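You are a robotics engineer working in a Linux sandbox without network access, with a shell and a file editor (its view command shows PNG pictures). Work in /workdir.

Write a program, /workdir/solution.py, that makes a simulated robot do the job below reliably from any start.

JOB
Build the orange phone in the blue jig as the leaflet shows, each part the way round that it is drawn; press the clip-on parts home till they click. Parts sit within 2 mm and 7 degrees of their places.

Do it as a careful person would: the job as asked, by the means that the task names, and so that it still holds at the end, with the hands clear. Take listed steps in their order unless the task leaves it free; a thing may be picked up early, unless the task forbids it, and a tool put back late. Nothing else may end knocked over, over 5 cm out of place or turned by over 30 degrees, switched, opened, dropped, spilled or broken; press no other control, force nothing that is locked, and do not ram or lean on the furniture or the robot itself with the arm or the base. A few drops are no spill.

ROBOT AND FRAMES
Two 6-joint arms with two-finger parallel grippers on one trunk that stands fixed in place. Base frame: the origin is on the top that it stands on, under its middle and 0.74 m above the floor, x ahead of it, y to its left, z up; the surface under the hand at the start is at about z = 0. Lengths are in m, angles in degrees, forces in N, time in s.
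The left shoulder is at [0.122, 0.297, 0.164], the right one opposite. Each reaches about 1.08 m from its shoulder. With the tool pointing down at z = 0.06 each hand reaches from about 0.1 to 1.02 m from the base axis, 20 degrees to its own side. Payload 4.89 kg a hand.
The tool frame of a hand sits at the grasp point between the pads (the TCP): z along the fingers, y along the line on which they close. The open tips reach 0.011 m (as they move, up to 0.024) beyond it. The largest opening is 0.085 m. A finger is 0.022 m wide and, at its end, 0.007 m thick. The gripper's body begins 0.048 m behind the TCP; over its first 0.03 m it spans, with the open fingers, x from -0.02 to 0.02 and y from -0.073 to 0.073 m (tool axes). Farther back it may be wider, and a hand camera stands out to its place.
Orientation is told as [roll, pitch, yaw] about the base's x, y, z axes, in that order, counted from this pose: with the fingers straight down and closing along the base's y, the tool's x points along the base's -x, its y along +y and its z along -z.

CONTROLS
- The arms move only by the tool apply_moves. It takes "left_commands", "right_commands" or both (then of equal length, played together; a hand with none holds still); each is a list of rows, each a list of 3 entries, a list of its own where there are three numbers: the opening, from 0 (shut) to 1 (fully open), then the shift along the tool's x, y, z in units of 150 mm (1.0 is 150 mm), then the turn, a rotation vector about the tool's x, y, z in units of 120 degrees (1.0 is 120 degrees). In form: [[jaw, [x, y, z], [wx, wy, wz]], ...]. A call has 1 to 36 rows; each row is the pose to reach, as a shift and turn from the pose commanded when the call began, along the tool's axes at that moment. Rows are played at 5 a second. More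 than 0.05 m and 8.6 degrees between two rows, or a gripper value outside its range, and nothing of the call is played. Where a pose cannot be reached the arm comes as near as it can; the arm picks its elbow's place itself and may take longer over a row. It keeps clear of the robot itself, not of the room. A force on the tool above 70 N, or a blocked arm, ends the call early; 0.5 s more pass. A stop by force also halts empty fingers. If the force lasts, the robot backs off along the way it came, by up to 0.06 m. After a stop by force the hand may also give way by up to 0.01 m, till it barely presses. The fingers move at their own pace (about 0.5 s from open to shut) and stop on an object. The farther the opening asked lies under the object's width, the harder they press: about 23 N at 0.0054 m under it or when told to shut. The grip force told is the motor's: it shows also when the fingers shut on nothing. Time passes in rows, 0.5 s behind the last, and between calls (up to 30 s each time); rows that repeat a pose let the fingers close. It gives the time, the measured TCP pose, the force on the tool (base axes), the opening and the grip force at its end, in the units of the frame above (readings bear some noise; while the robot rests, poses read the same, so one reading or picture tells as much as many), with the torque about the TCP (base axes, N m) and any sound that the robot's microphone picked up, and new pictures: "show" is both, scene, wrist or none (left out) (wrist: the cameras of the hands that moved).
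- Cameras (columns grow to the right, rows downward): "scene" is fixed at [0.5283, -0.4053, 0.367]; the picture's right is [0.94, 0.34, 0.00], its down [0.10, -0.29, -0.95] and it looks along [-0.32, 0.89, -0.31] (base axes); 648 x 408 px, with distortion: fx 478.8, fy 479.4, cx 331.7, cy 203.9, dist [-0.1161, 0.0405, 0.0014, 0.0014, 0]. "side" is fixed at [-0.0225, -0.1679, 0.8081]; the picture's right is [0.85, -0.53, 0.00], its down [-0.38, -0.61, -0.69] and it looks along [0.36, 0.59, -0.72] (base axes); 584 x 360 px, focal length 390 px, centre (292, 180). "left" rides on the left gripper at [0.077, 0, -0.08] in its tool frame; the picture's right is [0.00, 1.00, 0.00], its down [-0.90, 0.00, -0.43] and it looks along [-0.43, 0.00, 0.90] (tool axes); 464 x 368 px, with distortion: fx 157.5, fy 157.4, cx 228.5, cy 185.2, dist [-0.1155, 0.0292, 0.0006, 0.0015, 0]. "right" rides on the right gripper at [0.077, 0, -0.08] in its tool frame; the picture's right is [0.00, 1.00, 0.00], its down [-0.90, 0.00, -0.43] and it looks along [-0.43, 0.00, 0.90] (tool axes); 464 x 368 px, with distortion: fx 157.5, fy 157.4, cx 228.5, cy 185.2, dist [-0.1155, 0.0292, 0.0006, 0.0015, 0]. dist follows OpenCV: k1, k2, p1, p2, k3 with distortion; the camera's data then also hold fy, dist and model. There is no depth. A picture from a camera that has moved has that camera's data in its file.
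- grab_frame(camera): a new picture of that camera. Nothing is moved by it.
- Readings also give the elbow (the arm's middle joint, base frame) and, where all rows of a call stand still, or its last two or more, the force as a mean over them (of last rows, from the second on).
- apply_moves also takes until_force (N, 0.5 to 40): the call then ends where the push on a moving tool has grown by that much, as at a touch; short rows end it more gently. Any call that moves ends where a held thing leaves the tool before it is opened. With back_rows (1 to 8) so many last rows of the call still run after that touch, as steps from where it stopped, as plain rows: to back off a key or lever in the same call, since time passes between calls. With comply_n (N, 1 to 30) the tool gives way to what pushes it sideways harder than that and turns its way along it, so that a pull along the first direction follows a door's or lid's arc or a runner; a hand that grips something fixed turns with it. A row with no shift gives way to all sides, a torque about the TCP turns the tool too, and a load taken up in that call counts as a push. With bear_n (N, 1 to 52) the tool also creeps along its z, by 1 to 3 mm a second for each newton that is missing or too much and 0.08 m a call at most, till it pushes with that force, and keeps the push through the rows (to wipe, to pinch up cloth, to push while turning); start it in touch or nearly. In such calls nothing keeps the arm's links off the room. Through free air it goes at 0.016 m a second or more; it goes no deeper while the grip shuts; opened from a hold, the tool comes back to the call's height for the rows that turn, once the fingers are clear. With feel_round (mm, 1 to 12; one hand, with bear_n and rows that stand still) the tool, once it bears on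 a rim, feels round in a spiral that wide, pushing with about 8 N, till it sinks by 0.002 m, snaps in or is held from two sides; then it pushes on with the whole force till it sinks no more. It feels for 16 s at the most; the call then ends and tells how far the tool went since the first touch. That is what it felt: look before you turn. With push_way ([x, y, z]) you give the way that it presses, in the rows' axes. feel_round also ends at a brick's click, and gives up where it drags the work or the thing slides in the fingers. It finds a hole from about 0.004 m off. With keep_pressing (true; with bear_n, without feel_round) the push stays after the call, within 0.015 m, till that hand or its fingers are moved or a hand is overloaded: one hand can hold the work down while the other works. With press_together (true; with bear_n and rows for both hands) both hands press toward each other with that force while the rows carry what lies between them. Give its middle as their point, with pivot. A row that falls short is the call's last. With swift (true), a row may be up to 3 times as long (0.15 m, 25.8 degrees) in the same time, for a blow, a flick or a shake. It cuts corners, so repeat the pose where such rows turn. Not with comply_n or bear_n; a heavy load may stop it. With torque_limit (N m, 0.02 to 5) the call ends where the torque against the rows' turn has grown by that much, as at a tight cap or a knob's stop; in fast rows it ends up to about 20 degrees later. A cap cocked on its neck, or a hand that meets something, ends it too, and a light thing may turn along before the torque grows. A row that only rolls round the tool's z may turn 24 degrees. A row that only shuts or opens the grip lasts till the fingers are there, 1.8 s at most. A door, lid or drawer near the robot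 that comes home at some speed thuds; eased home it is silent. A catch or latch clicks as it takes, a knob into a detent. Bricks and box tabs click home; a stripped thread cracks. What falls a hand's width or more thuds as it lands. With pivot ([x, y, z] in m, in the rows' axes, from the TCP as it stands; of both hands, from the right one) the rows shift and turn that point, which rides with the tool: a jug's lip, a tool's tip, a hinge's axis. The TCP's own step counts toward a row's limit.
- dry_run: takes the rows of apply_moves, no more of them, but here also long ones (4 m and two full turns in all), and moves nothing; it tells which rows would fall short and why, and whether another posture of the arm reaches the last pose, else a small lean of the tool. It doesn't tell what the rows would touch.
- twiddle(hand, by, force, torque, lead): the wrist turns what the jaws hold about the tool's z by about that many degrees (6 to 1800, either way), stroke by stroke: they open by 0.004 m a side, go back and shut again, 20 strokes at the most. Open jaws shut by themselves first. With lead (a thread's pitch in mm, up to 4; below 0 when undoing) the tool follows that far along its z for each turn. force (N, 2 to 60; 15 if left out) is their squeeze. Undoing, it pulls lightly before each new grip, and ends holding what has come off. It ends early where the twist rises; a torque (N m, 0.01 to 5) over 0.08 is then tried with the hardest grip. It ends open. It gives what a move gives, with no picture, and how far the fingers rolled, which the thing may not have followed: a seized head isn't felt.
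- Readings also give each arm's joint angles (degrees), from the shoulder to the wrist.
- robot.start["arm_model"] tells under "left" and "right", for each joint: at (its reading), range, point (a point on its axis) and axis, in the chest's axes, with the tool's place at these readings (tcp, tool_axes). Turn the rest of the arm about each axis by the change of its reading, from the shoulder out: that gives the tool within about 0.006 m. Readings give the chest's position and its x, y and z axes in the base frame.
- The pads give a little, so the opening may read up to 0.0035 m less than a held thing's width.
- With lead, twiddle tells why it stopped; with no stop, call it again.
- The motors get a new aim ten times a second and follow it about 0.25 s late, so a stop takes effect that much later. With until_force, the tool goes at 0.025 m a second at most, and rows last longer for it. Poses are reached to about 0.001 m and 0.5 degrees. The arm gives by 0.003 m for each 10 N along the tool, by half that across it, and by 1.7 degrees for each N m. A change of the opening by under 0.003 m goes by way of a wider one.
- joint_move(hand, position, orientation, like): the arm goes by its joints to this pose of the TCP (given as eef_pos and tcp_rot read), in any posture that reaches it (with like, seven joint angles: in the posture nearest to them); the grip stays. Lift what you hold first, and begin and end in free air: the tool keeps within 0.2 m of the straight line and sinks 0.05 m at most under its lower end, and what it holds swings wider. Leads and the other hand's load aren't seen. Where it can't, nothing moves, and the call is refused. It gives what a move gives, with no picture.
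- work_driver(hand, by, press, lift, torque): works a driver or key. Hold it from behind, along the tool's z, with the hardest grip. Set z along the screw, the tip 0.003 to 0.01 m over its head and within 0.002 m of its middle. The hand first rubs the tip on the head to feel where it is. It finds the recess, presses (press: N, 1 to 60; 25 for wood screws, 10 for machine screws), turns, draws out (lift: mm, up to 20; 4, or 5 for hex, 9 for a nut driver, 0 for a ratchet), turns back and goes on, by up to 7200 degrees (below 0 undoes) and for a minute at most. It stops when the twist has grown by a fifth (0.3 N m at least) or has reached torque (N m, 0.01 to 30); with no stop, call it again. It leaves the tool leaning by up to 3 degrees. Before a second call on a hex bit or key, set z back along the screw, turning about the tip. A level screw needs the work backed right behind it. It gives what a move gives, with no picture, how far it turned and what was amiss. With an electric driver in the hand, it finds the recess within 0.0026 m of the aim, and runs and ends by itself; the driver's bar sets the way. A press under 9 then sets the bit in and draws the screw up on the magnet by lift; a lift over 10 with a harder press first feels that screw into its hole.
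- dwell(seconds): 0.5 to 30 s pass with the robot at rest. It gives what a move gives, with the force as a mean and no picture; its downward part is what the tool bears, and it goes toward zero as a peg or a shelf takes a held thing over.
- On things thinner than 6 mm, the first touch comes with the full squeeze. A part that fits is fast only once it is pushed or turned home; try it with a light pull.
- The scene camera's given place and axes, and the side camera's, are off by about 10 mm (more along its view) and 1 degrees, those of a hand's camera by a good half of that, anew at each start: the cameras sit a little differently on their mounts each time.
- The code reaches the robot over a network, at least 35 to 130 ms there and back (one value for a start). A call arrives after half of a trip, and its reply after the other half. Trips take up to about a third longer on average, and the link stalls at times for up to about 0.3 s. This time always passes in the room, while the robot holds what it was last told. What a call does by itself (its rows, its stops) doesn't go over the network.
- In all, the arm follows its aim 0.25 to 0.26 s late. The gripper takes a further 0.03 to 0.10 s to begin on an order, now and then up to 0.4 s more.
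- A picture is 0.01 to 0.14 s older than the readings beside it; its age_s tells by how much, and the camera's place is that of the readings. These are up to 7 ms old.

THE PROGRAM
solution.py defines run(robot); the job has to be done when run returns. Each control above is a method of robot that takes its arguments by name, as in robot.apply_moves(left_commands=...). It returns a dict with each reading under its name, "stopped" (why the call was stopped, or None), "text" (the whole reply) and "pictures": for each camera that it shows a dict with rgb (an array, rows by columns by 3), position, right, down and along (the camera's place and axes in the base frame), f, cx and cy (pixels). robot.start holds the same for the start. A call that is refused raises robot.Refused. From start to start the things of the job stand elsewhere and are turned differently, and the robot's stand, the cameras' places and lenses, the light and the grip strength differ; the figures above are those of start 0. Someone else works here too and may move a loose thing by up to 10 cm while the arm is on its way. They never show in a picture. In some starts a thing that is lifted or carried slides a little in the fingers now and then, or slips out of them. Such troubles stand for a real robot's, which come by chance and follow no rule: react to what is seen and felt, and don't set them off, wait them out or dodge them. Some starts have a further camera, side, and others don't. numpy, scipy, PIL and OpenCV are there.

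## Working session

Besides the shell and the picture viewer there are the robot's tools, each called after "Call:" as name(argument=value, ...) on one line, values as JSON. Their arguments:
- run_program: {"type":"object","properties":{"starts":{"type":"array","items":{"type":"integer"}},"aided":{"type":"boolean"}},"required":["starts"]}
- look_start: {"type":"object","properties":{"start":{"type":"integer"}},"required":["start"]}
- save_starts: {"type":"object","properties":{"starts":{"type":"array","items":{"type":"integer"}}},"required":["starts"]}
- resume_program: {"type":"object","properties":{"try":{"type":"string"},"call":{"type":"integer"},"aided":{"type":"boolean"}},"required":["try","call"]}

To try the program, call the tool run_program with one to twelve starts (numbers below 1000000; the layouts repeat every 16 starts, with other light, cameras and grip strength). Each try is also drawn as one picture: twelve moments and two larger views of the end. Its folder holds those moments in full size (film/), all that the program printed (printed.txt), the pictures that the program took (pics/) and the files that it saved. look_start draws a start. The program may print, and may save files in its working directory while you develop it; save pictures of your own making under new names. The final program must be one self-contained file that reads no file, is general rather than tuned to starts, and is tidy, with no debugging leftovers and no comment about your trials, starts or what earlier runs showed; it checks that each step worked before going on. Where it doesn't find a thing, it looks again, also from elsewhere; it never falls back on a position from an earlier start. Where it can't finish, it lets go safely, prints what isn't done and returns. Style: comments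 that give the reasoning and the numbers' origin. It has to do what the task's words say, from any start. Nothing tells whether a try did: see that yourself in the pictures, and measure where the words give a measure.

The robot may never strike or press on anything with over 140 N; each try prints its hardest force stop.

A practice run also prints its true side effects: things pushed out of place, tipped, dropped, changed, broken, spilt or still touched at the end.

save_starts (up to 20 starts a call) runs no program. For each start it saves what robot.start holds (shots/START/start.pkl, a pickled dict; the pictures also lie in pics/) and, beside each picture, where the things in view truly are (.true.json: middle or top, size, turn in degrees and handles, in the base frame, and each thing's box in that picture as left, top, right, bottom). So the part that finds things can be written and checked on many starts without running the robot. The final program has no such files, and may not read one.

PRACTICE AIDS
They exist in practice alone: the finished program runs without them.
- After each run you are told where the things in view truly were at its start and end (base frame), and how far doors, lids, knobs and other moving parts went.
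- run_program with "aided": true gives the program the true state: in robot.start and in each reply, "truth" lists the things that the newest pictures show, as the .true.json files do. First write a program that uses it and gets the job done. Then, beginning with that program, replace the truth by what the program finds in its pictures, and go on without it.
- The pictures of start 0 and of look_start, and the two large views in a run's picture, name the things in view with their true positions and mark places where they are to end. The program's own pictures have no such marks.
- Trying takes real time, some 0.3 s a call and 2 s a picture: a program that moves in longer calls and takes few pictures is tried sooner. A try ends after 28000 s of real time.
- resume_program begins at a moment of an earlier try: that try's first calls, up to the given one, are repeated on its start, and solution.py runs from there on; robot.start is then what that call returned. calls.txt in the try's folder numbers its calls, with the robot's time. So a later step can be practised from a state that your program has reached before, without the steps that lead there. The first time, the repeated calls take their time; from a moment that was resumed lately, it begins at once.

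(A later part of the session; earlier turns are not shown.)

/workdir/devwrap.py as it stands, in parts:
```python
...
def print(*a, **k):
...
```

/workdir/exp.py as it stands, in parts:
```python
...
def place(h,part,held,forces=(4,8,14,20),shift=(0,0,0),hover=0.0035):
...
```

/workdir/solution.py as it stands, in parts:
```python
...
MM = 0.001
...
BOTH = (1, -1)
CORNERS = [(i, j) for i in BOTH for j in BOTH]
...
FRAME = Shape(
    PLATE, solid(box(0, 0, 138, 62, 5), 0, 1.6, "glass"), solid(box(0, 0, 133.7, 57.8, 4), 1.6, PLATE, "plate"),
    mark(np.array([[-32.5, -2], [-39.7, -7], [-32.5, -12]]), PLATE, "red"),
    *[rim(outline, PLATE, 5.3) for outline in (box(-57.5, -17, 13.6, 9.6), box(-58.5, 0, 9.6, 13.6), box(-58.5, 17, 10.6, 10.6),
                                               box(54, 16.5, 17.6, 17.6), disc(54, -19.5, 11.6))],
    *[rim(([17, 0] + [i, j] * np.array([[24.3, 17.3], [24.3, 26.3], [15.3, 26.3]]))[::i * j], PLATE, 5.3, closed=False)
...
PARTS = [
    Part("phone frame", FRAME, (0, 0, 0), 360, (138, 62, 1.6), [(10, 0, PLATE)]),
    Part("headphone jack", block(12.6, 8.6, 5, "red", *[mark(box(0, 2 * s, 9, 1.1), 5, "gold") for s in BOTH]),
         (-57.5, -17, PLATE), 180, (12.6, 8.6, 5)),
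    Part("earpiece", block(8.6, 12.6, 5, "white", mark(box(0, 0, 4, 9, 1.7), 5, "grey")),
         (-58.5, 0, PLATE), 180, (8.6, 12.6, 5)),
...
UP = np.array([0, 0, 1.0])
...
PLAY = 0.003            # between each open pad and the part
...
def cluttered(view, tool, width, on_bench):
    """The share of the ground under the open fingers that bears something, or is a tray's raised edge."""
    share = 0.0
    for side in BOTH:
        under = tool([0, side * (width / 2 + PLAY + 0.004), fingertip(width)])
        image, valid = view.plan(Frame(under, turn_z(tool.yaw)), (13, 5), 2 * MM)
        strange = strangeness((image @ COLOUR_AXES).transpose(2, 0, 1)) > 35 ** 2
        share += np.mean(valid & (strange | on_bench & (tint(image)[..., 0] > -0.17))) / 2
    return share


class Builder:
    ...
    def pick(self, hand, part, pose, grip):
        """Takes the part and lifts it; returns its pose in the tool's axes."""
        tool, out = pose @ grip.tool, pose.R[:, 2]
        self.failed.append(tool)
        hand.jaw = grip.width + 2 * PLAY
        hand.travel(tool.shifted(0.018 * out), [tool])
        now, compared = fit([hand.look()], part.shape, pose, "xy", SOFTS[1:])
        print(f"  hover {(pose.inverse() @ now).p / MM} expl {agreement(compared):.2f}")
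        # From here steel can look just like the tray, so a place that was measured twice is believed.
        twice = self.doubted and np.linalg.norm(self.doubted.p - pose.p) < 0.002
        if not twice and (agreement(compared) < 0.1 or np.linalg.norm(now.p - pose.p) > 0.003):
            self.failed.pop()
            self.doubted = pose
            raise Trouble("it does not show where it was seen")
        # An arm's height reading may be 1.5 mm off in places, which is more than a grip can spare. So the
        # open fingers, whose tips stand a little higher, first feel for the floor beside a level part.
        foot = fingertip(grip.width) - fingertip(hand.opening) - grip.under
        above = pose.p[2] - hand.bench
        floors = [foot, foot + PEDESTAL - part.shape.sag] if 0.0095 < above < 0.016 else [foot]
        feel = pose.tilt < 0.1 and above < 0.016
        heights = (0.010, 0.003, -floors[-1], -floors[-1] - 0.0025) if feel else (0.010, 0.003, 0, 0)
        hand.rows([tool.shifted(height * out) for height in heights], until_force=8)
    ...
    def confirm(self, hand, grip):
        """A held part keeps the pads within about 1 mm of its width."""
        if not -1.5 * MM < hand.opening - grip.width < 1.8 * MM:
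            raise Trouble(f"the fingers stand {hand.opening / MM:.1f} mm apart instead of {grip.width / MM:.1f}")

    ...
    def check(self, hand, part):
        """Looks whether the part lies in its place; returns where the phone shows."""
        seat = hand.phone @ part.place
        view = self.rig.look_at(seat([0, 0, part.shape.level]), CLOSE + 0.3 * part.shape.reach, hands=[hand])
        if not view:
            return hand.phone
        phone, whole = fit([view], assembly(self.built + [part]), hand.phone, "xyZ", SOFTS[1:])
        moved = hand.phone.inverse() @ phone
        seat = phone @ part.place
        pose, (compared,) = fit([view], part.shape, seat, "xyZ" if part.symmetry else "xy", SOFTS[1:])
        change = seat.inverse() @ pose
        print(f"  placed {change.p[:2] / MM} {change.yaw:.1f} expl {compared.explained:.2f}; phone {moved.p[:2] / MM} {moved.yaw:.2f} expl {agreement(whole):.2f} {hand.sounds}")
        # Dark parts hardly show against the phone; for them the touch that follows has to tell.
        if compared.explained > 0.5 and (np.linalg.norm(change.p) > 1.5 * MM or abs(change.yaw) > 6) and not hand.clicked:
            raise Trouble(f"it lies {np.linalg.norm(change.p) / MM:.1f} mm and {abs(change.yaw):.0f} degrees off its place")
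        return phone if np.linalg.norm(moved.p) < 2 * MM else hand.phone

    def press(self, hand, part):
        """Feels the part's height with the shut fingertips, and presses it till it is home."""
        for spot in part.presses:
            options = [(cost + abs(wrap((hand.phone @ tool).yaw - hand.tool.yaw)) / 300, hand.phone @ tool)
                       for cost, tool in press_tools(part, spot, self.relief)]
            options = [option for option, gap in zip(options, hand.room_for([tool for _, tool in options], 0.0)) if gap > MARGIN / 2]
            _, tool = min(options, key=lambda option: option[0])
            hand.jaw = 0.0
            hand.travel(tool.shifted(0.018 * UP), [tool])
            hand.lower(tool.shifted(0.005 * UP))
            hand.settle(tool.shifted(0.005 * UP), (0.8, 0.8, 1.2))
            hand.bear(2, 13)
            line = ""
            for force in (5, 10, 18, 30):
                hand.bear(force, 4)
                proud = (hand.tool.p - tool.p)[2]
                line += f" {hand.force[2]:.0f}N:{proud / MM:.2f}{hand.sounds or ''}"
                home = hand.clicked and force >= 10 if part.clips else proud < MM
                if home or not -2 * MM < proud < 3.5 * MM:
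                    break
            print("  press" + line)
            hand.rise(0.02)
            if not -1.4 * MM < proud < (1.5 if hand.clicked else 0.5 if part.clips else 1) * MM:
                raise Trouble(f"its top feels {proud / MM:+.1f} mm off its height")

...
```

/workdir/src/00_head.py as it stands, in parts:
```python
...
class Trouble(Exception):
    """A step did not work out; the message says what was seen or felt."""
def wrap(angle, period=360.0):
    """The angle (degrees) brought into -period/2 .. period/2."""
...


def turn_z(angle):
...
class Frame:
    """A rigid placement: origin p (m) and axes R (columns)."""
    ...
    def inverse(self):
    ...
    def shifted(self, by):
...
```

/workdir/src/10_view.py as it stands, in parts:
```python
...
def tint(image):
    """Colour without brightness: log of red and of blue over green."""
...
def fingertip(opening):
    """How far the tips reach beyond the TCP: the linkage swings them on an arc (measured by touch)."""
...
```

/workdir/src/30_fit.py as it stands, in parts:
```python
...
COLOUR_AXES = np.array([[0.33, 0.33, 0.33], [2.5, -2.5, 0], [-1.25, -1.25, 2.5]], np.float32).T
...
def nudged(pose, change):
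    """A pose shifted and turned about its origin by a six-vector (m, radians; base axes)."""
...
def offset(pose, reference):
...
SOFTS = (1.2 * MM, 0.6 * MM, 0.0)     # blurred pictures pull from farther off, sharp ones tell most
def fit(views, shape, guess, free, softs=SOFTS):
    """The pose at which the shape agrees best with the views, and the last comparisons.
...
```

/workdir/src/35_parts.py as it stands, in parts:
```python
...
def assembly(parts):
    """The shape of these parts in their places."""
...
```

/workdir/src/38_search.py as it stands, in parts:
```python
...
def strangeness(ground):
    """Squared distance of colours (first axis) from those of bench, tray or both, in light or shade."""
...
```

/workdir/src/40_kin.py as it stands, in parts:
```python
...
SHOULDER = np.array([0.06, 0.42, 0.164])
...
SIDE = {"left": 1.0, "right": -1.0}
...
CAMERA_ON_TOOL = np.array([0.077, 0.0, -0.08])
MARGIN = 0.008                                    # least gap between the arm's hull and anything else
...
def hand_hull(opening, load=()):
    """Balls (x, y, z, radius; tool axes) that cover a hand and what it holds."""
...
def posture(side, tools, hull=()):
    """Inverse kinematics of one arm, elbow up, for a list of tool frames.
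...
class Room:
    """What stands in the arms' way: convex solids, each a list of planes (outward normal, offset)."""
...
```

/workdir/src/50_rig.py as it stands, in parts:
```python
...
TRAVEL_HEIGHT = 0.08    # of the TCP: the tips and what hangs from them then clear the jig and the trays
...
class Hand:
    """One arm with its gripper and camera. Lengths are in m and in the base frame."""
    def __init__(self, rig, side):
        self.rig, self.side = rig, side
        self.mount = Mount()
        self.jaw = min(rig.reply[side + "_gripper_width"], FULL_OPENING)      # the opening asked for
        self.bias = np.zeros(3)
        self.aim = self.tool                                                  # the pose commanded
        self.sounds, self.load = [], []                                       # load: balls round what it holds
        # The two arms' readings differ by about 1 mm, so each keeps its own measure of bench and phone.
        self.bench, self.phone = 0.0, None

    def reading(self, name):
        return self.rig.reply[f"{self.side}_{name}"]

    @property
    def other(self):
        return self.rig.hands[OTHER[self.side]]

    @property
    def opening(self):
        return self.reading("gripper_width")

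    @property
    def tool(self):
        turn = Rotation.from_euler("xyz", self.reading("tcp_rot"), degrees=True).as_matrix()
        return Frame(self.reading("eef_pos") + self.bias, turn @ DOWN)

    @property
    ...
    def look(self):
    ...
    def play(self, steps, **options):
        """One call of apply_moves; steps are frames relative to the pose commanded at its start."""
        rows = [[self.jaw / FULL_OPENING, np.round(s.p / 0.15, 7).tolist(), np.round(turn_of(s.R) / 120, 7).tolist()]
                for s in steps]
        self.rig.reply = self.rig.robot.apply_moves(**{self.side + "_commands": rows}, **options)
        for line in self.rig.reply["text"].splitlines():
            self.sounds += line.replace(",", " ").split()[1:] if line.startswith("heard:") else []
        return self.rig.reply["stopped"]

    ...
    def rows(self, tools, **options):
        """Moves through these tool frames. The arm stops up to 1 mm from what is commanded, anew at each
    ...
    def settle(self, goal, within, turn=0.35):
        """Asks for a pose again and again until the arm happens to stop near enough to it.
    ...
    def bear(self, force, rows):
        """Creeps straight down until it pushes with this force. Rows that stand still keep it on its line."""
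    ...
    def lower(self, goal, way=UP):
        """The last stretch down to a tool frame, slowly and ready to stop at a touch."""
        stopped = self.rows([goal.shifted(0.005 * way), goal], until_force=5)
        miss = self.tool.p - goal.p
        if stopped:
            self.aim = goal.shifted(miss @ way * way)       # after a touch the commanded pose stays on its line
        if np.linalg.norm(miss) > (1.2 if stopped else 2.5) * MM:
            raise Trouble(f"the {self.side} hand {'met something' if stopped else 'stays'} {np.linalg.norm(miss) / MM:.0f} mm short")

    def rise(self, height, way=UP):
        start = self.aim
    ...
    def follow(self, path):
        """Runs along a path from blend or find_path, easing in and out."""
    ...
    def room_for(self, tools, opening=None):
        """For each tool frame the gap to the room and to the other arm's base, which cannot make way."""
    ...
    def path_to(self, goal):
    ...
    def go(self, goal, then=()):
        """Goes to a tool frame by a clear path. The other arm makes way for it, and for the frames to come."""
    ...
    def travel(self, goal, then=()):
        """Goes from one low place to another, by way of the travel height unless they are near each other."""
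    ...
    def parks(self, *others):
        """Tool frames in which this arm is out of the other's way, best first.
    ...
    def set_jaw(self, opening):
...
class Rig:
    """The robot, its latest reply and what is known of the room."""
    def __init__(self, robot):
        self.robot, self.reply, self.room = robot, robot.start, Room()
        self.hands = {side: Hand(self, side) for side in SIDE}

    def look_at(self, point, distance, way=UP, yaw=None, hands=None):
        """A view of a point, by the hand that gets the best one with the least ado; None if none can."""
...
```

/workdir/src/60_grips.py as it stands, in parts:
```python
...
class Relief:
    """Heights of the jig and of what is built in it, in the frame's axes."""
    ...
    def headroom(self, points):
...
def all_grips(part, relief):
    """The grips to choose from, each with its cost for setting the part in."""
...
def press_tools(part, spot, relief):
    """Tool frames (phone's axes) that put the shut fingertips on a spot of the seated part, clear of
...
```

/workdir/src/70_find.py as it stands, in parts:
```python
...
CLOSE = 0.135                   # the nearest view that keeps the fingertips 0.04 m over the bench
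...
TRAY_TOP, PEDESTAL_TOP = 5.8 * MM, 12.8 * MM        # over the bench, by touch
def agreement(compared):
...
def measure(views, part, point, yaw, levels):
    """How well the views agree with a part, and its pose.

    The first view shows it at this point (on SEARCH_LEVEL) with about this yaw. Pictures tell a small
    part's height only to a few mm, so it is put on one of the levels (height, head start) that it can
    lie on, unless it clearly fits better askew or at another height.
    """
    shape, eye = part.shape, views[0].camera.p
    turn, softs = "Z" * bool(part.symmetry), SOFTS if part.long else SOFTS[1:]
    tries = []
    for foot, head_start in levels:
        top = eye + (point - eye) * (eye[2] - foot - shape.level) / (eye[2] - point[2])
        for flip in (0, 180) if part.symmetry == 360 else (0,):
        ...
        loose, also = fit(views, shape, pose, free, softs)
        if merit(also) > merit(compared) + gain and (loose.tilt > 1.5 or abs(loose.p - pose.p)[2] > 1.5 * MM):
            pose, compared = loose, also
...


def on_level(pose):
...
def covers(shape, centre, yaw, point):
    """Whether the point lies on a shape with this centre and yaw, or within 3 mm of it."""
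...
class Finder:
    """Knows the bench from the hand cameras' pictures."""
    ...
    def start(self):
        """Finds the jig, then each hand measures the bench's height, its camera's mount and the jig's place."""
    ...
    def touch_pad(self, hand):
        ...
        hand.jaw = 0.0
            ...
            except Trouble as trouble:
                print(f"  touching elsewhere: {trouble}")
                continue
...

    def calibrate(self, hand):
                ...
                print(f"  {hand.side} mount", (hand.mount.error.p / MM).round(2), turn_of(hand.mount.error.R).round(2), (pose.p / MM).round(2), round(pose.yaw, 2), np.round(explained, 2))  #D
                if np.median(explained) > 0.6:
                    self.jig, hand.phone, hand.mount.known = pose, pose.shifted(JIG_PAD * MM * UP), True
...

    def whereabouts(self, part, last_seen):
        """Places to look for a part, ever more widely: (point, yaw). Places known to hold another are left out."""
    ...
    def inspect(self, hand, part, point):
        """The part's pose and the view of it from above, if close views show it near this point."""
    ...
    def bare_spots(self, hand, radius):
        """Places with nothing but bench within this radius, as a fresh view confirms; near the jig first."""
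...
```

```bash
cd /workdir && python3 - <<'EOF'
import re
p='src/70_find.py'; s=open(p).read()
s=s.replace("""    lie on, unless it clearly fits better askew or at another height.
""","""    lie on, unless it clearly fits better askew or higher up.
""")
s=s.replace("""(loose.tilt > 1.5 or abs(loose.p - pose.p)[2] > 1.5 * MM)""","""(loose.tilt > 1.5 or loose.p[2] > pose.p[2] + 1.5 * MM)""")
s=s.replace("""if np.median(explained) > 0.6:""","""if np.median(explained) > 0.4:      # a good fit explains about 0.6""")
open(p,'w').write(s)
EOF
cat > src/80_work.py <<'EOF'


# ----------------------------------------------------------------------------------------------
# Choosing how to take a part
# ----------------------------------------------------------------------------------------------
UNDER_PEDESTAL = 0.005      # a pedestal is 7 mm high, so the tips may reach this far below a part on it
FERRY = 4.0                 # the cost of setting a part down on the way, to take it anew


def alikes(pose, part, seat):
    """The poses that look the same as this one. The first is turned least from the seat, as it was laid out."""
    poses = [pose @ Frame(R=turn_z(turn)) for turn in range(0, 360, part.symmetry or 30)]
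    return sorted(poses, key=lambda alike: abs(wrap(alike.yaw - seat.yaw)))


def cluttered(view, tool, width, on_bench):
    """The share of the ground under the open fingers that bears something, or is a tray's raised edge."""
    share = 0.0
    for side in BOTH:
        under = tool([0, side * (width / 2 + PLAY + 0.004), fingertip(width)])
        image, valid = view.plan(Frame(under, turn_z(tool.yaw)), (13, 5), 2 * MM)
        strange = strangeness((image @ COLOUR_AXES).transpose(2, 0, 1)) > 35 ** 2
        share += np.mean(valid & (strange | on_bench & (tint(image)[..., 0] > -0.17))) / 2
    return share


def awkwardness(hand, tools, opening):
    """For each tool frame the cost of working there; infinite where the arm cannot come, or not from above."""
    gaps = np.minimum(hand.room_for(tools, opening), hand.room_for([tool.shifted(0.04 * UP) for tool in tools], opening))
    stretch = np.linalg.norm([tool.p[:2] - SHOULDER[:2] * [1, SIDE[hand.side]] for tool in tools], axis=1)
    # Leaned toward its camera, the hand has to keep that over the phone and the trays.
    fits = (gaps > MARGIN / 2) & [tool(CAMERA_ON_TOOL)[2] > 0.05 and tool.tilt < 46 for tool in tools]
    return np.where(fits, 40 * np.maximum(0, 0.02 - gaps) + 4 * np.maximum(0, stretch - 0.7), np.inf)


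class Plan:
    """A hand takes a part from this pose with this grip, to its seat or, as a ferry, to a better place."""

    def __init__(self, cost, hand, pose, grip, play, ferry):
        self.cost, self.hand, self.pose, self.grip, self.play, self.ferry = cost, hand, pose, grip, play, ferry
        self.tool = pose @ grip.tool


class Planner:
    """Finds one part and the best way to take it; what has failed before is tried last."""

    def __init__(self, finder, part, built):
        self.finder, self.part, self.relief = finder, part, Relief(built)
        self.hands = [hand for hand in finder.rig.hands.values() if hand.phone]
        self.grips = sorted(all_grips(part, self.relief), key=lambda grip: grip.cost)
        self.last_seen, self.failed = None, []

    def usable_grips(self, hand, pose):
        """Of each kind the best grip for which the fingers have room where the part lies, and their play."""
        if covers(FRAME, self.finder.jig.p, self.finder.jig.yaw, pose.p):
            in_phone = hand.phone.inverse() @ pose
            grips, play = [grip for grip in self.grips if self.relief.headroom(in_phone(grip.points)) > 0], RELEASE
        else:
            raised = self.part.thin and pose.p[2] - hand.bench > (TRAY_TOP + PEDESTAL_TOP) / 2
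            grips, play = [grip for grip in self.grips if grip.under <= (UNDER_PEDESTAL if raised else 1e-6 - SKIM)], PLAY
        return list({grip.kind: grip for grip in grips[::-1]}.values()), play

    def plans(self, hand, pose, view):
        seat, found = hand.phone @ self.part.place, []
        grips, play = self.usable_grips(hand, pose)
        poses = alikes(pose, self.part, seat) if play == PLAY else [pose]
        for grip in grips:
            tools = [alike @ grip.tool for alike in poses]
            *costs, at_seat = awkwardness(hand, tools + [seat @ grip.tool], grip.width + 2 * play)
            for alike, tool, cost in zip(poses, tools, costs):
                if cost == np.inf:
                    continue
                cost += 0.5 * (alike is not poses[0]) + 0.3 * np.linalg.norm(tool.p - hand.tool.p)
                cost += abs(wrap(tool.yaw - hand.tool.yaw)) / 900
                if view and play == PLAY:
                    cost += 8 * cluttered(view, tool, grip.width, pose.p[2] - hand.bench < TRAY_TOP / 2)
                for bad in self.failed:
                    if np.linalg.norm(bad.tool.p - tool.p) < 0.04:
                        cost += 2 * (tool.R[:, 1] @ bad.tool.R[:, 1]) ** 4
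                        cost += 2 * (bad.hand is hand and tool.R[:, 0] @ bad.tool.R[:, 0] > 0.9)
                found.append(Plan(cost + grip.cost + at_seat, hand, alike, grip, play, False))
                if grip.under < 0:      # a thin part could not be taken up again from the bench
                    found.append(Plan(cost + grip.weakness + self.grips[0].cost - self.grips[0].weakness + FERRY,
                                      hand, alike, grip, play, True))
        return [plan for plan in found if plan.cost < np.inf]

    def best(self, plans):
        """The cheapest of these plans for which the other arm can get out of the way."""
        for plan in sorted(plans, key=lambda plan: plan.cost)[:40]:
            hand, ends = plan.hand, [plan.tool] + [plan.hand.phone @ self.part.place @ plan.grip.tool] * (not plan.ferry)
            hull = hand_hull(plan.grip.width + 2 * plan.play)
            if all(hand.other.parks(posture(hand.side, [end, end.shifted(0.05 * UP)], hull)[0]) for end in ends):
                return plan
        return None

    def choose_at(self, point, yaw):
        """The plan for the part near this point, or None if it is not there.

        The hand that takes it has to measure it itself; which hand is best may change with what is seen.
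        """
        hands, seen = list(self.hands), {}
        latest = Frame([*point[:2], PEDESTAL_TOP], turn_z(yaw)), None
        while hands:
            plans = [plan for hand in hands for plan in self.plans(hand, *seen.get(hand, latest))]
            for plan in plans:
                plan.cost += 0.7 * (plan.hand not in seen)
            plan = self.best(plans)
            if plan and plan.hand in seen:
                return plan
            if seen and not plan:
                break
            hand = plan.hand if plan else max(hands, key=lambda hand: SIDE[hand.side] * point[1])
            try:
                latest = seen[hand] = self.finder.inspect(hand, self.part, point)
            except Trouble as trouble:
                print(f"  {trouble}")
                hands.remove(hand)
                continue
            if not latest:
                return None
            point = on_level(latest[0])
            self.last_seen = (point, latest[0].yaw)
        if seen:
            raise Trouble("no hand can take it from where it lies")
        return None

    def choose(self):
        for point, yaw in self.finder.whereabouts(self.part, self.last_seen):
            plan = self.choose_at(point, yaw)
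            if plan:
                return plan
        return None


# ----------------------------------------------------------------------------------------------
# Building the phone
# ----------------------------------------------------------------------------------------------
SQUEEZE = 0.005         # the opening asked for lies this far under the part's width, which gives about 20 N
ATTEMPTS = 5


def confirm(hand, grip):
    """A held part keeps the pads within about 1 mm of its width."""
    if not -1.5 * MM < hand.opening - grip.width < 1.8 * MM:
        raise Trouble(f"the fingers stand {hand.opening / MM:.1f} mm apart instead of {grip.width / MM:.1f}")


class Fitter:
    """Brings one part from wherever it is to its place in the phone."""

    def __init__(self, finder, part, built):
        self.rig, self.finder, self.part, self.built = finder.rig, finder, part, built
        self.planner = Planner(finder, part, built)
        self.held = None        # the part's pose in the tool's axes while it is carried
        self.doubted = None

    def sight(self, plan):
        """A last look from just above the part, since someone may have moved it meanwhile."""
        now, compared = fit([plan.hand.look()], self.part.shape, plan.pose, "xy", SOFTS[1:])
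        print(f"  hover {(plan.pose.inverse() @ now).p / MM} expl {agreement(compared):.2f}")  #D
        # From here steel can look just like the tray, so a place that was measured twice is believed.
        twice = self.doubted and np.linalg.norm(self.doubted.p - plan.pose.p) < 0.002
        if not twice and (agreement(compared) < 0.1 or np.linalg.norm(now.p - plan.pose.p) > 0.003):
            self.doubted = plan.pose
            self.planner.failed.remove(plan)
            raise Trouble("it does not show where it was seen")

    def pick(self, plan):
        hand, grip, out = plan.hand, plan.grip, plan.pose.R[:, 2]
        hand.jaw = grip.width + 2 * plan.play
        hand.travel(plan.tool.shifted(0.018 * out), [plan.tool])
        self.sight(plan)
        tool = hand.lower(plan.tool, out)
        hand.settle(tool, (0.8, 0.6, 0.25))
        # Closing centres the part between the pads and turns it square to them.
        held, wanted = hand.tool.inverse() @ plan.pose.shifted(tool.p - plan.tool.p), grip.tool.inverse()
        held = Frame([held.p[0], wanted.p[1], held.p[2]], wanted.R)
        hand.set_jaw(grip.width - SQUEEZE)
        print(f"  grip c{grip.closing} l{grip.lean} d {grip.depth / MM:.1f} short {grip.short / MM:.1f} cost {plan.cost:.1f} ferry {plan.ferry} {hand.side}: w {(hand.opening - grip.width) / MM:.1f} f {hand.reading('gripper_force')} {hand.force}")  #D
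        confirm(hand, grip)
        # No part weighs 1 N; a tray or the phone that came along would pull with 2 N or more.
        stopped = hand.rows([hand.aim.shifted(height * MM * out) for height in (1.5, 4, 4, 4, 4)])
        print(f"  lift {hand.force}")  #D
        if stopped or hand.force[2] < -1.8:
            hand.rows([tool])
            raise Trouble("it does not come up by itself")
        self.held = held
        ends = np.abs(self.part.shape.points).max(0)
        hand.load = [[*held(ends * [i, j, 0.5]), 0.005] for i, j in CORNERS]
        hand.rise(0.022, out)
        self.check_hold(plan)

    def check_hold(self, plan):
        """Makes sure that the part is still between the pads and has not slid along them."""
        hand, part = plan.hand, self.part
        view = hand.look()
        confirm(hand, plan.grip)
        expected = view.tool @ self.held
        pose, (compared,) = fit([view], part.shape, expected, "yx"[plan.grip.closing // 90 % 2], SOFTS[1:])
        slid = np.linalg.norm(pose.p - expected.p)
        print(f"  in hand {(expected.inverse() @ pose).p / MM} expl {compared.explained:.2f} w {(hand.opening - plan.grip.width) / MM:.1f} f {hand.reading('gripper_force')}")  #D
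        # This one slanted view, half hidden by the fingers, is good to about 2 mm.
        if compared.explained > 0.4 and slid > 2.5 * MM:
            self.held = view.tool.inverse() @ pose
            raise Trouble(f"it has slid by {slid / MM:.1f} mm in the fingers")

    def set_down(self, plan, goal, hover, careful=False):
        """Lets the held part down onto what is under the goal pose, from this height on by feel, and lets go."""
        hand, tool = plan.hand, goal @ self.held.inverse()
        hand.travel(tool.shifted((hover + 0.012) * UP), [tool])
        if careful:
            self.check_hold(plan)
        hand.settle(hand.lower(tool.shifted(hover * UP)), (0.3, 0.3, 0.8) if careful else (0.8, 0.8, 1.2))
        confirm(hand, plan.grip)
        hand.bear(2, int(1.5 * hover / MM) + 5)     # at 2 N it creeps 0.7 mm a row
        if hand.force[2] < 0.8:
            hand.bear(2, 5)
        print(f"  down {(goal.inverse() @ hand.tool @ self.held).p / MM} {hand.force} {self.rig.sounds}")  #D
        self.let_go(plan)
        hand.rise(hover + 0.012)

    def let_go(self, plan):
        pose = plan.hand.tool @ self.held
        self.planner.last_seen, self.held, plan.hand.load = (on_level(pose), pose.yaw), None, []
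        plan.hand.set_jaw(plan.grip.width + 2 * RELEASE)

    def put_aside(self, plan):
        """Sets the held part down on a bare spot of the bench, turned as it will sit in the phone if possible."""
        hand, yaw = plan.hand, plan.hand.phone.yaw
        for spot in self.finder.bare_spots(hand, self.part.shape.reach + 0.025):
            goals = [Frame(spot, turn_z(yaw + turn)) for turn in (0, 45, -45, 90, -90, 135, -135, 180)]
            costs = awkwardness(hand, [goal @ self.held.inverse() for goal in goals], plan.grip.width + 2 * PLAY)
            if costs.min() < np.inf:
                return self.set_down(plan, goals[int(np.argmin(costs))], 0.006)
        raise Trouble("there is no bare spot to set it down on")

    def check_seat(self, hand):
        """Looks whether the part lies in its place; returns where the phone shows."""
        part, seat = self.part, hand.phone @ self.part.place
        view = self.rig.look_at(seat([0, 0, part.shape.level]), CLOSE + 0.3 * part.shape.reach, hands=[hand])
        if not view:
            return hand.phone
        phone, _ = fit([view], assembly(self.built + [part]), hand.phone, "xyZ", SOFTS[1:])
        phone = phone if np.linalg.norm(phone.p - hand.phone.p) < 2 * MM else hand.phone
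        seat = phone @ part.place
        pose, (compared,) = fit([view], part.shape, seat, "xy" + "Z" * bool(part.symmetry), SOFTS[1:])
        off = seat.inverse() @ pose
        print(f"  placed {off.p[:2] / MM} {off.yaw:.1f} expl {compared.explained:.2f}; phone {(hand.phone.inverse() @ phone).p[:2] / MM} {(hand.phone.inverse() @ phone).yaw:.2f} {self.rig.sounds}")  #D
        # Dark parts hardly show against the phone; for them the touch that follows has to tell.
        if compared.explained > 0.35 and (np.linalg.norm(off.p) > 1.5 * MM or abs(off.yaw) > 6) and not self.rig.clicked:
            raise Trouble(f"it lies {np.linalg.norm(off.p) / MM:.1f} mm and {abs(off.yaw):.0f} degrees off its place")
        return phone

    def come_over(self, hand, spot):
        """Brings the shut fingertips to 5 mm over a spot of the seated part; returns the tool that touches it."""
        costs, tools = zip(*[(cost, hand.phone @ tool) for cost, tool in press_tools(self.part, spot, self.planner.relief)])
        costs += awkwardness(hand, tools, 0.0) + [abs(wrap(tool.yaw - hand.tool.yaw)) / 300 for tool in tools]
        hand.jaw = 0.0
        for tool in [tools[index] for index in np.argsort(costs)[:4] if costs[index] < np.inf]:
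            try:
                hand.travel(tool.shifted(0.018 * UP), [tool])
            except Trouble as trouble:
                print(f"  pressing another way: {trouble}")
                continue
            hand.settle(hand.lower(tool.shifted(0.005 * UP)), (0.8, 0.8, 1.2))
            return tool
        raise Trouble("the fingers cannot get over it")

    def press(self, hand):
        """Feels the part's height with the shut fingertips, and presses it till it is home."""
        part = self.part
        for spot in part.presses:
            tool = self.come_over(hand, spot)
            hand.bear(2, 13)
            for force in (5, 10, 18, 30):       # the clips take about 10 N at most
                hand.bear(force, 4)
                proud = (hand.tool.p - tool.p)[2]
                print(f"  press {hand.force[2]:.0f}N: {proud / MM:.2f} {self.rig.sounds}")  #D
                home = self.rig.clicked and force >= 10 if part.clips else proud < MM
                if home or not -2 * MM < proud < 3.5 * MM:
                    break
            hand.rise(0.02)
            # The walls of the pockets are 2 mm high, and the arm reads heights to about 0.5 mm.
            if not self.rig.clicked and not -1.4 * MM < proud < MM:
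                raise Trouble(f"its top feels {proud / MM:+.1f} mm off its height")
        if part.clips and not self.rig.clicked:
            raise Trouble("it does not click")

    def recover(self, plan):
        """After a trouble: what is still held is set down where it can be taken again, and the hand comes up."""
        hand = plan.hand
        try:
            if self.held:
                confirm(hand, plan.grip)
                if plan.grip.under < 0:
                    self.put_aside(plan)
                else:
                    self.set_down(plan, plan.pose, 0.006)
        except Trouble as trouble:
            print(f"  {trouble}")
            if plan.grip.width - hand.opening < 1.5 * MM:
                for _ in range(4):      # down to whatever lies under it
                    if hand.force[2] < 0.8:
                        hand.bear(2, 36)
            self.let_go(plan)
        if hand.jaw < hand.opening - MM:
            hand.set_jaw(hand.opening + 2 * RELEASE)
        if hand.tool.p[2] < TRAVEL_HEIGHT - 0.01:
            hand.rise(0.03)

    def attempt(self, plan):
        """One go at the part. Returns whether it is home."""
        hand, part = plan.hand, self.part
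        self.planner.failed.append(plan)
        self.rig.sounds = []
        self.pick(plan)
        if plan.ferry:
            self.put_aside(plan)
            return False
        self.set_down(plan, hand.phone @ part.place, max(part.shape.height + MM, plan.grip.short + 3 * MM), careful=True)
        phone = self.check_seat(hand)
        self.press(hand)
        # The frame has 0.5 mm of play in the jig, and one view measures it to about 0.3 mm.
        change = offset(phone, hand.phone) * (0.4 if self.built else 1)
        for each in self.planner.hands:
            each.phone = nudged(each.phone, change)
        return True

    def fit_in(self):
        """Brings the part home, trying again from wherever it then is. Returns whether that worked."""
        for _ in range(ATTEMPTS):
            plan = None
            try:
                plan = self.planner.choose()
                if not plan:
                    print(f"  the {self.part.name} is not to be found")
                    return False
                if self.attempt(plan):
                    return True
            except Trouble as trouble:
                print(f"  {self.part.name}: {trouble}")
                if plan:
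                    self.recover(plan)
                    if self.part.clips and self.rig.clicked:    # it is fast, and must not be pulled at
                        return True
        return False


def withdraw(rig):
    """Lets go of anything still held, and takes both hands up and away from the work."""
    for hand in rig.hands.values():
        try:
            if hand.jaw < hand.opening - MM:
                hand.set_jaw(hand.opening + 2 * RELEASE)
            if hand.tool.p[2] < TRAVEL_HEIGHT:
                hand.rise(0.03)
            for height in (0.25, 0.18):
                goal = hand.tool.shifted((height - hand.tool.p[2]) * UP)
                path = hand.tool.p[2] < height - 0.03 and hand.path_to(goal)
                if path:
                    hand.follow(path)
        except (Trouble, rig.robot.Refused) as trouble:
            print(f"  {trouble}")


def run(robot):
    rig, built = Rig(robot), []
    try:
        finder = Finder(rig)
        finder.start()
        # Later parts would cover a missing one, so the work ends at the first that does not go in.
        for part in PARTS:
            if not Fitter(finder, part, built).fit_in():
                break
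            built.append(finder.wanted.pop(0))
            print(f"{part.name}: in place" + ", clicked home" * part.clips)
    except (Trouble, robot.Refused) as trouble:
        print(f"stopping: {trouble}")
    withdraw(rig)
    missing = [part.name for part in PARTS if part not in built]
    print("Not done: " + ", ".join(missing) if missing else "The phone is built.")
EOF
python3 - <<'EOF'
p='/workdir/src/50_rig.py'; s=open(p).read()
s=s.replace("""        self.sounds, self.load = [], []                                       # load: balls round what it holds
""","""        self.load = []                                                        # balls round what it holds
""")
s=s.replace('''    @property
    def clicked(self):
        """Whether a clip has snapped in, and not popped out again."""
        return [sound for sound in self.sounds if sound in ("snap", "pop")][-1:] == ["snap"]

''','')
s=s.replace("""            self.sounds += line""","""            self.rig.sounds += line""")
s=s.replace("""        self.robot, self.reply, self.room = robot, robot.start, Room()
        self.hands = {side: Hand(self, side) for side in SIDE}
""",'''        self.robot, self.reply, self.room, self.sounds = robot, robot.start, Room(), []
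        self.hands = {side: Hand(self, side) for side in SIDE}

    @property
    def clicked(self):
        """Whether a clip has snapped in, and not popped out again."""
        return [sound for sound in self.sounds if sound in ("snap", "pop")][-1:] == ["snap"]
''')
s=s.replace('''        """The last stretch down to a tool frame, slowly and ready to stop at a touch."""
''','''        """The last stretch down to a tool frame, slowly and ready to stop at a touch.

        Returns the frame to work at: the goal, or just over a floor that came a little early.
        """
''')
s=s.replace("""{np.linalg.norm(miss) / MM:.0f} mm short")
""","""{np.linalg.norm(miss) / MM:.0f} mm short")
        return self.aim.shifted(0.5 * MM * way) if stopped else goal
""")
open(p,'w').write(s)
EOF
grep -n "heard" -r runs/027_start18/log.txt | head -5; sed -n 1,60p runs/027_start18/log.txt
```

```text
639:   >> 501 head pan, tilt: [4.4, 63.8] / heard: snap / hardest press of base, trunk or arm so far: 62 N / stops so far: 7
694:   >> 543 head pan, tilt: [4.4, 63.8] / heard: snap / hardest press of base, trunk or arm so far: 62 N / stops so far: 7
748:   >> 584 head pan, tilt: [4.4, 63.8] / heard: snap / hardest press of base, trunk or arm so far: 62 N / stops so far: 7
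818:   >> 641 head pan, tilt: [4.4, 63.8] / heard: snap / hardest press of base, trunk or arm so far: 62 N / stops so far: 7
879:   >> 689 head pan, tilt: [4.4, 63.8] / heard: snap / hardest press of base, trunk or arm so far: 62 N / stops so far: 7
   >> 1 head pan, tilt: [4.4, 63.8]
   >> 2 head pan, tilt: [4.4, 63.8]
   >> 3 head pan, tilt: [4.4, 63.8]
   >> 4 head pan, tilt: [4.4, 63.8]
   >> 5 head pan, tilt: [4.4, 63.8]
   >> 6 head pan, tilt: [4.4, 63.8]
   >> 7 head pan, tilt: [4.4, 63.8]
   >> 8 head pan, tilt: [4.4, 63.8]
   >> 9 head pan, tilt: [4.4, 63.8]
   >> 10 head pan, tilt: [4.4, 63.8]
   >> 11 head pan, tilt: [4.4, 63.8]
   >> 12 head pan, tilt: [4.4, 63.8]
   >> 13 head pan, tilt: [4.4, 63.8]
   >> 14 head pan, tilt: [4.4, 63.8]
   >> 15 head pan, tilt: [4.4, 63.8]
   >> 16 head pan, tilt: [4.4, 63.8]
   >> 17 head pan, tilt: [4.4, 63.8]
   >> 18 head pan, tilt: [4.4, 63.8]
   >> 19 head pan, tilt: [4.4, 63.8]
   >> 20 head pan, tilt: [4.4, 63.8]
   >> 21 head pan, tilt: [4.4, 63.8]
   >> 22 head pan, tilt: [4.4, 63.8]
   >> 23 head pan, tilt: [4.4, 63.8]
   >> 24 head pan, tilt: [4.4, 63.8]
   >> 25 head pan, tilt: [4.4, 63.8]
   >> 26 head pan, tilt: [4.4, 63.8]
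   >> 27 head pan, tilt: [4.4, 63.8]
   >> 28 head pan, tilt: [4.4, 63.8]
   >> 29 head pan, tilt: [4.4, 63.8]
   >> 30 head pan, tilt: [4.4, 63.8]
   >> 31 head pan, tilt: [4.4, 63.8]
   >> 32 head pan, tilt: [4.4, 63.8]
   >> 33 head pan, tilt: [4.4, 63.8]
   >> 34 head pan, tilt: [4.4, 63.8]
   >> 35 head pan, tilt: [4.4, 63.8]
   >> 36 head pan, tilt: [4.4, 63.8]
   >> 37 head pan, tilt: [4.4, 63.8]
   >> 38 head pan, tilt: [4.4, 63.8]
  jig ends [-0.34  1.  ]
   >> 39 head pan, tilt: [4.4, 63.8]
   >> 40 head pan, tilt: [4.4, 63.8]
   >> 41 head pan, tilt: [4.4, 63.8]
   >> 42 head pan, tilt: [4.4, 63.8]
   >> 43 head pan, tilt: [4.4, 63.8]
   >> 44 head pan, tilt: [4.4, 63.8]
  left touch -0.76 [-0.6   0.63  2.78]
   >> 45 head pan, tilt: [4.4, 63.8]
   >> 46 head pan, tilt: [4.4, 63.8]
   >> 47 head pan, tilt: [4.4, 63.8]
   >> 48 head pan, tilt: [4.4, 63.8]
   >> 49 head pan, tilt: [4.4, 63.8]
   >> 50 head pan, tilt: [4.4, 63.8]
   >> 51 head pan, tilt: [4.4, 63.8]
   >> 52 head pan, tilt: [4.4, 63.8]
   >> 53 head pan, tilt: [4.4, 63.8]
   >> 54 head pan, tilt: [4.4, 63.8]
   >> 55 head pan, tilt: [4.4, 63.8]
   >> 56 head pan, tilt: [4.4, 63.8]
   >> 57 head pan, tilt: [4.4, 63.8]
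   >> 58 head pan, tilt: [4.4, 63.8]
```

```bash
cd /workdir && for d in runs/02[67]_*; do echo "== $d"; grep -o "hardest press of base, trunk or arm so far: [0-9]* N" $d/log.txt | uniq -c; grep -n -m1 "hardest press" $d/log.txt | cut -c1-330; done; grep -h -o ">> [0-9]* .*" runs/02[67]_*/log.txt | sed 's/>> [0-9]* //; s/head pan, tilt: [^/]*\/\? \?//; s/[0-9.]\+/N/g' | sort | uniq -c | sort -rn | head -40
```

```text
== runs/026_start1
== runs/026_start9
== runs/027_start16
== runs/027_start18
    874 hardest press of base, trunk or arm so far: 62 N
92:   >> 86 the left forearm leant on something, up to 78 N / head pan, tilt: [4.4, 63.8] / hardest press of base, trunk or arm so far: 62 N / stops so far: 1 / stopped in row 9 (left hand): the arm was blocked (forearm on something outside); the commanded pose is now the measured one
== runs/027_start19
== runs/027_start20
== runs/027_start21
== runs/027_start23
== runs/027_start26
== runs/027_start29
== runs/027_start30
== runs/027_start31
    727 hardest press of base, trunk or arm so far: N N / stops so far: N
    130 the left forearm leant on something, up to N N / hardest press of base, trunk or arm so far: N N / stops so far: N
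     85 
     52 heard: snap
     13 right hand out of reach, approached as far as the arm can: row N (row N: the arm would meet the robot's body; short by N m and N degrees)
     10 heard: snap / hardest press of base, trunk or arm so far: N N / stops so far: N
      4 the left forearm leant on something, up to N N / hardest press of base, trunk or arm so far: N N / stops so far: N / stopped in row N (left hand): the arm was blocked (forearm on something outside); the commanded pose is now the measured one
      3 the left forearm leant on something, up to N N / hardest press of base, trunk or arm so far: N N / stops so far: N / stopped in row N (left hand): the arm was blocked; the commanded pose is now the measured one
      3 left hand out of reach, approached as far as the arm can: row N (row N: the arm would meet the robot's body; short by N m and N degrees)
      2 stopped in row N (left hand): the held thing left the tool; the commanded pose is now the measured one
      2 heard: pop
```

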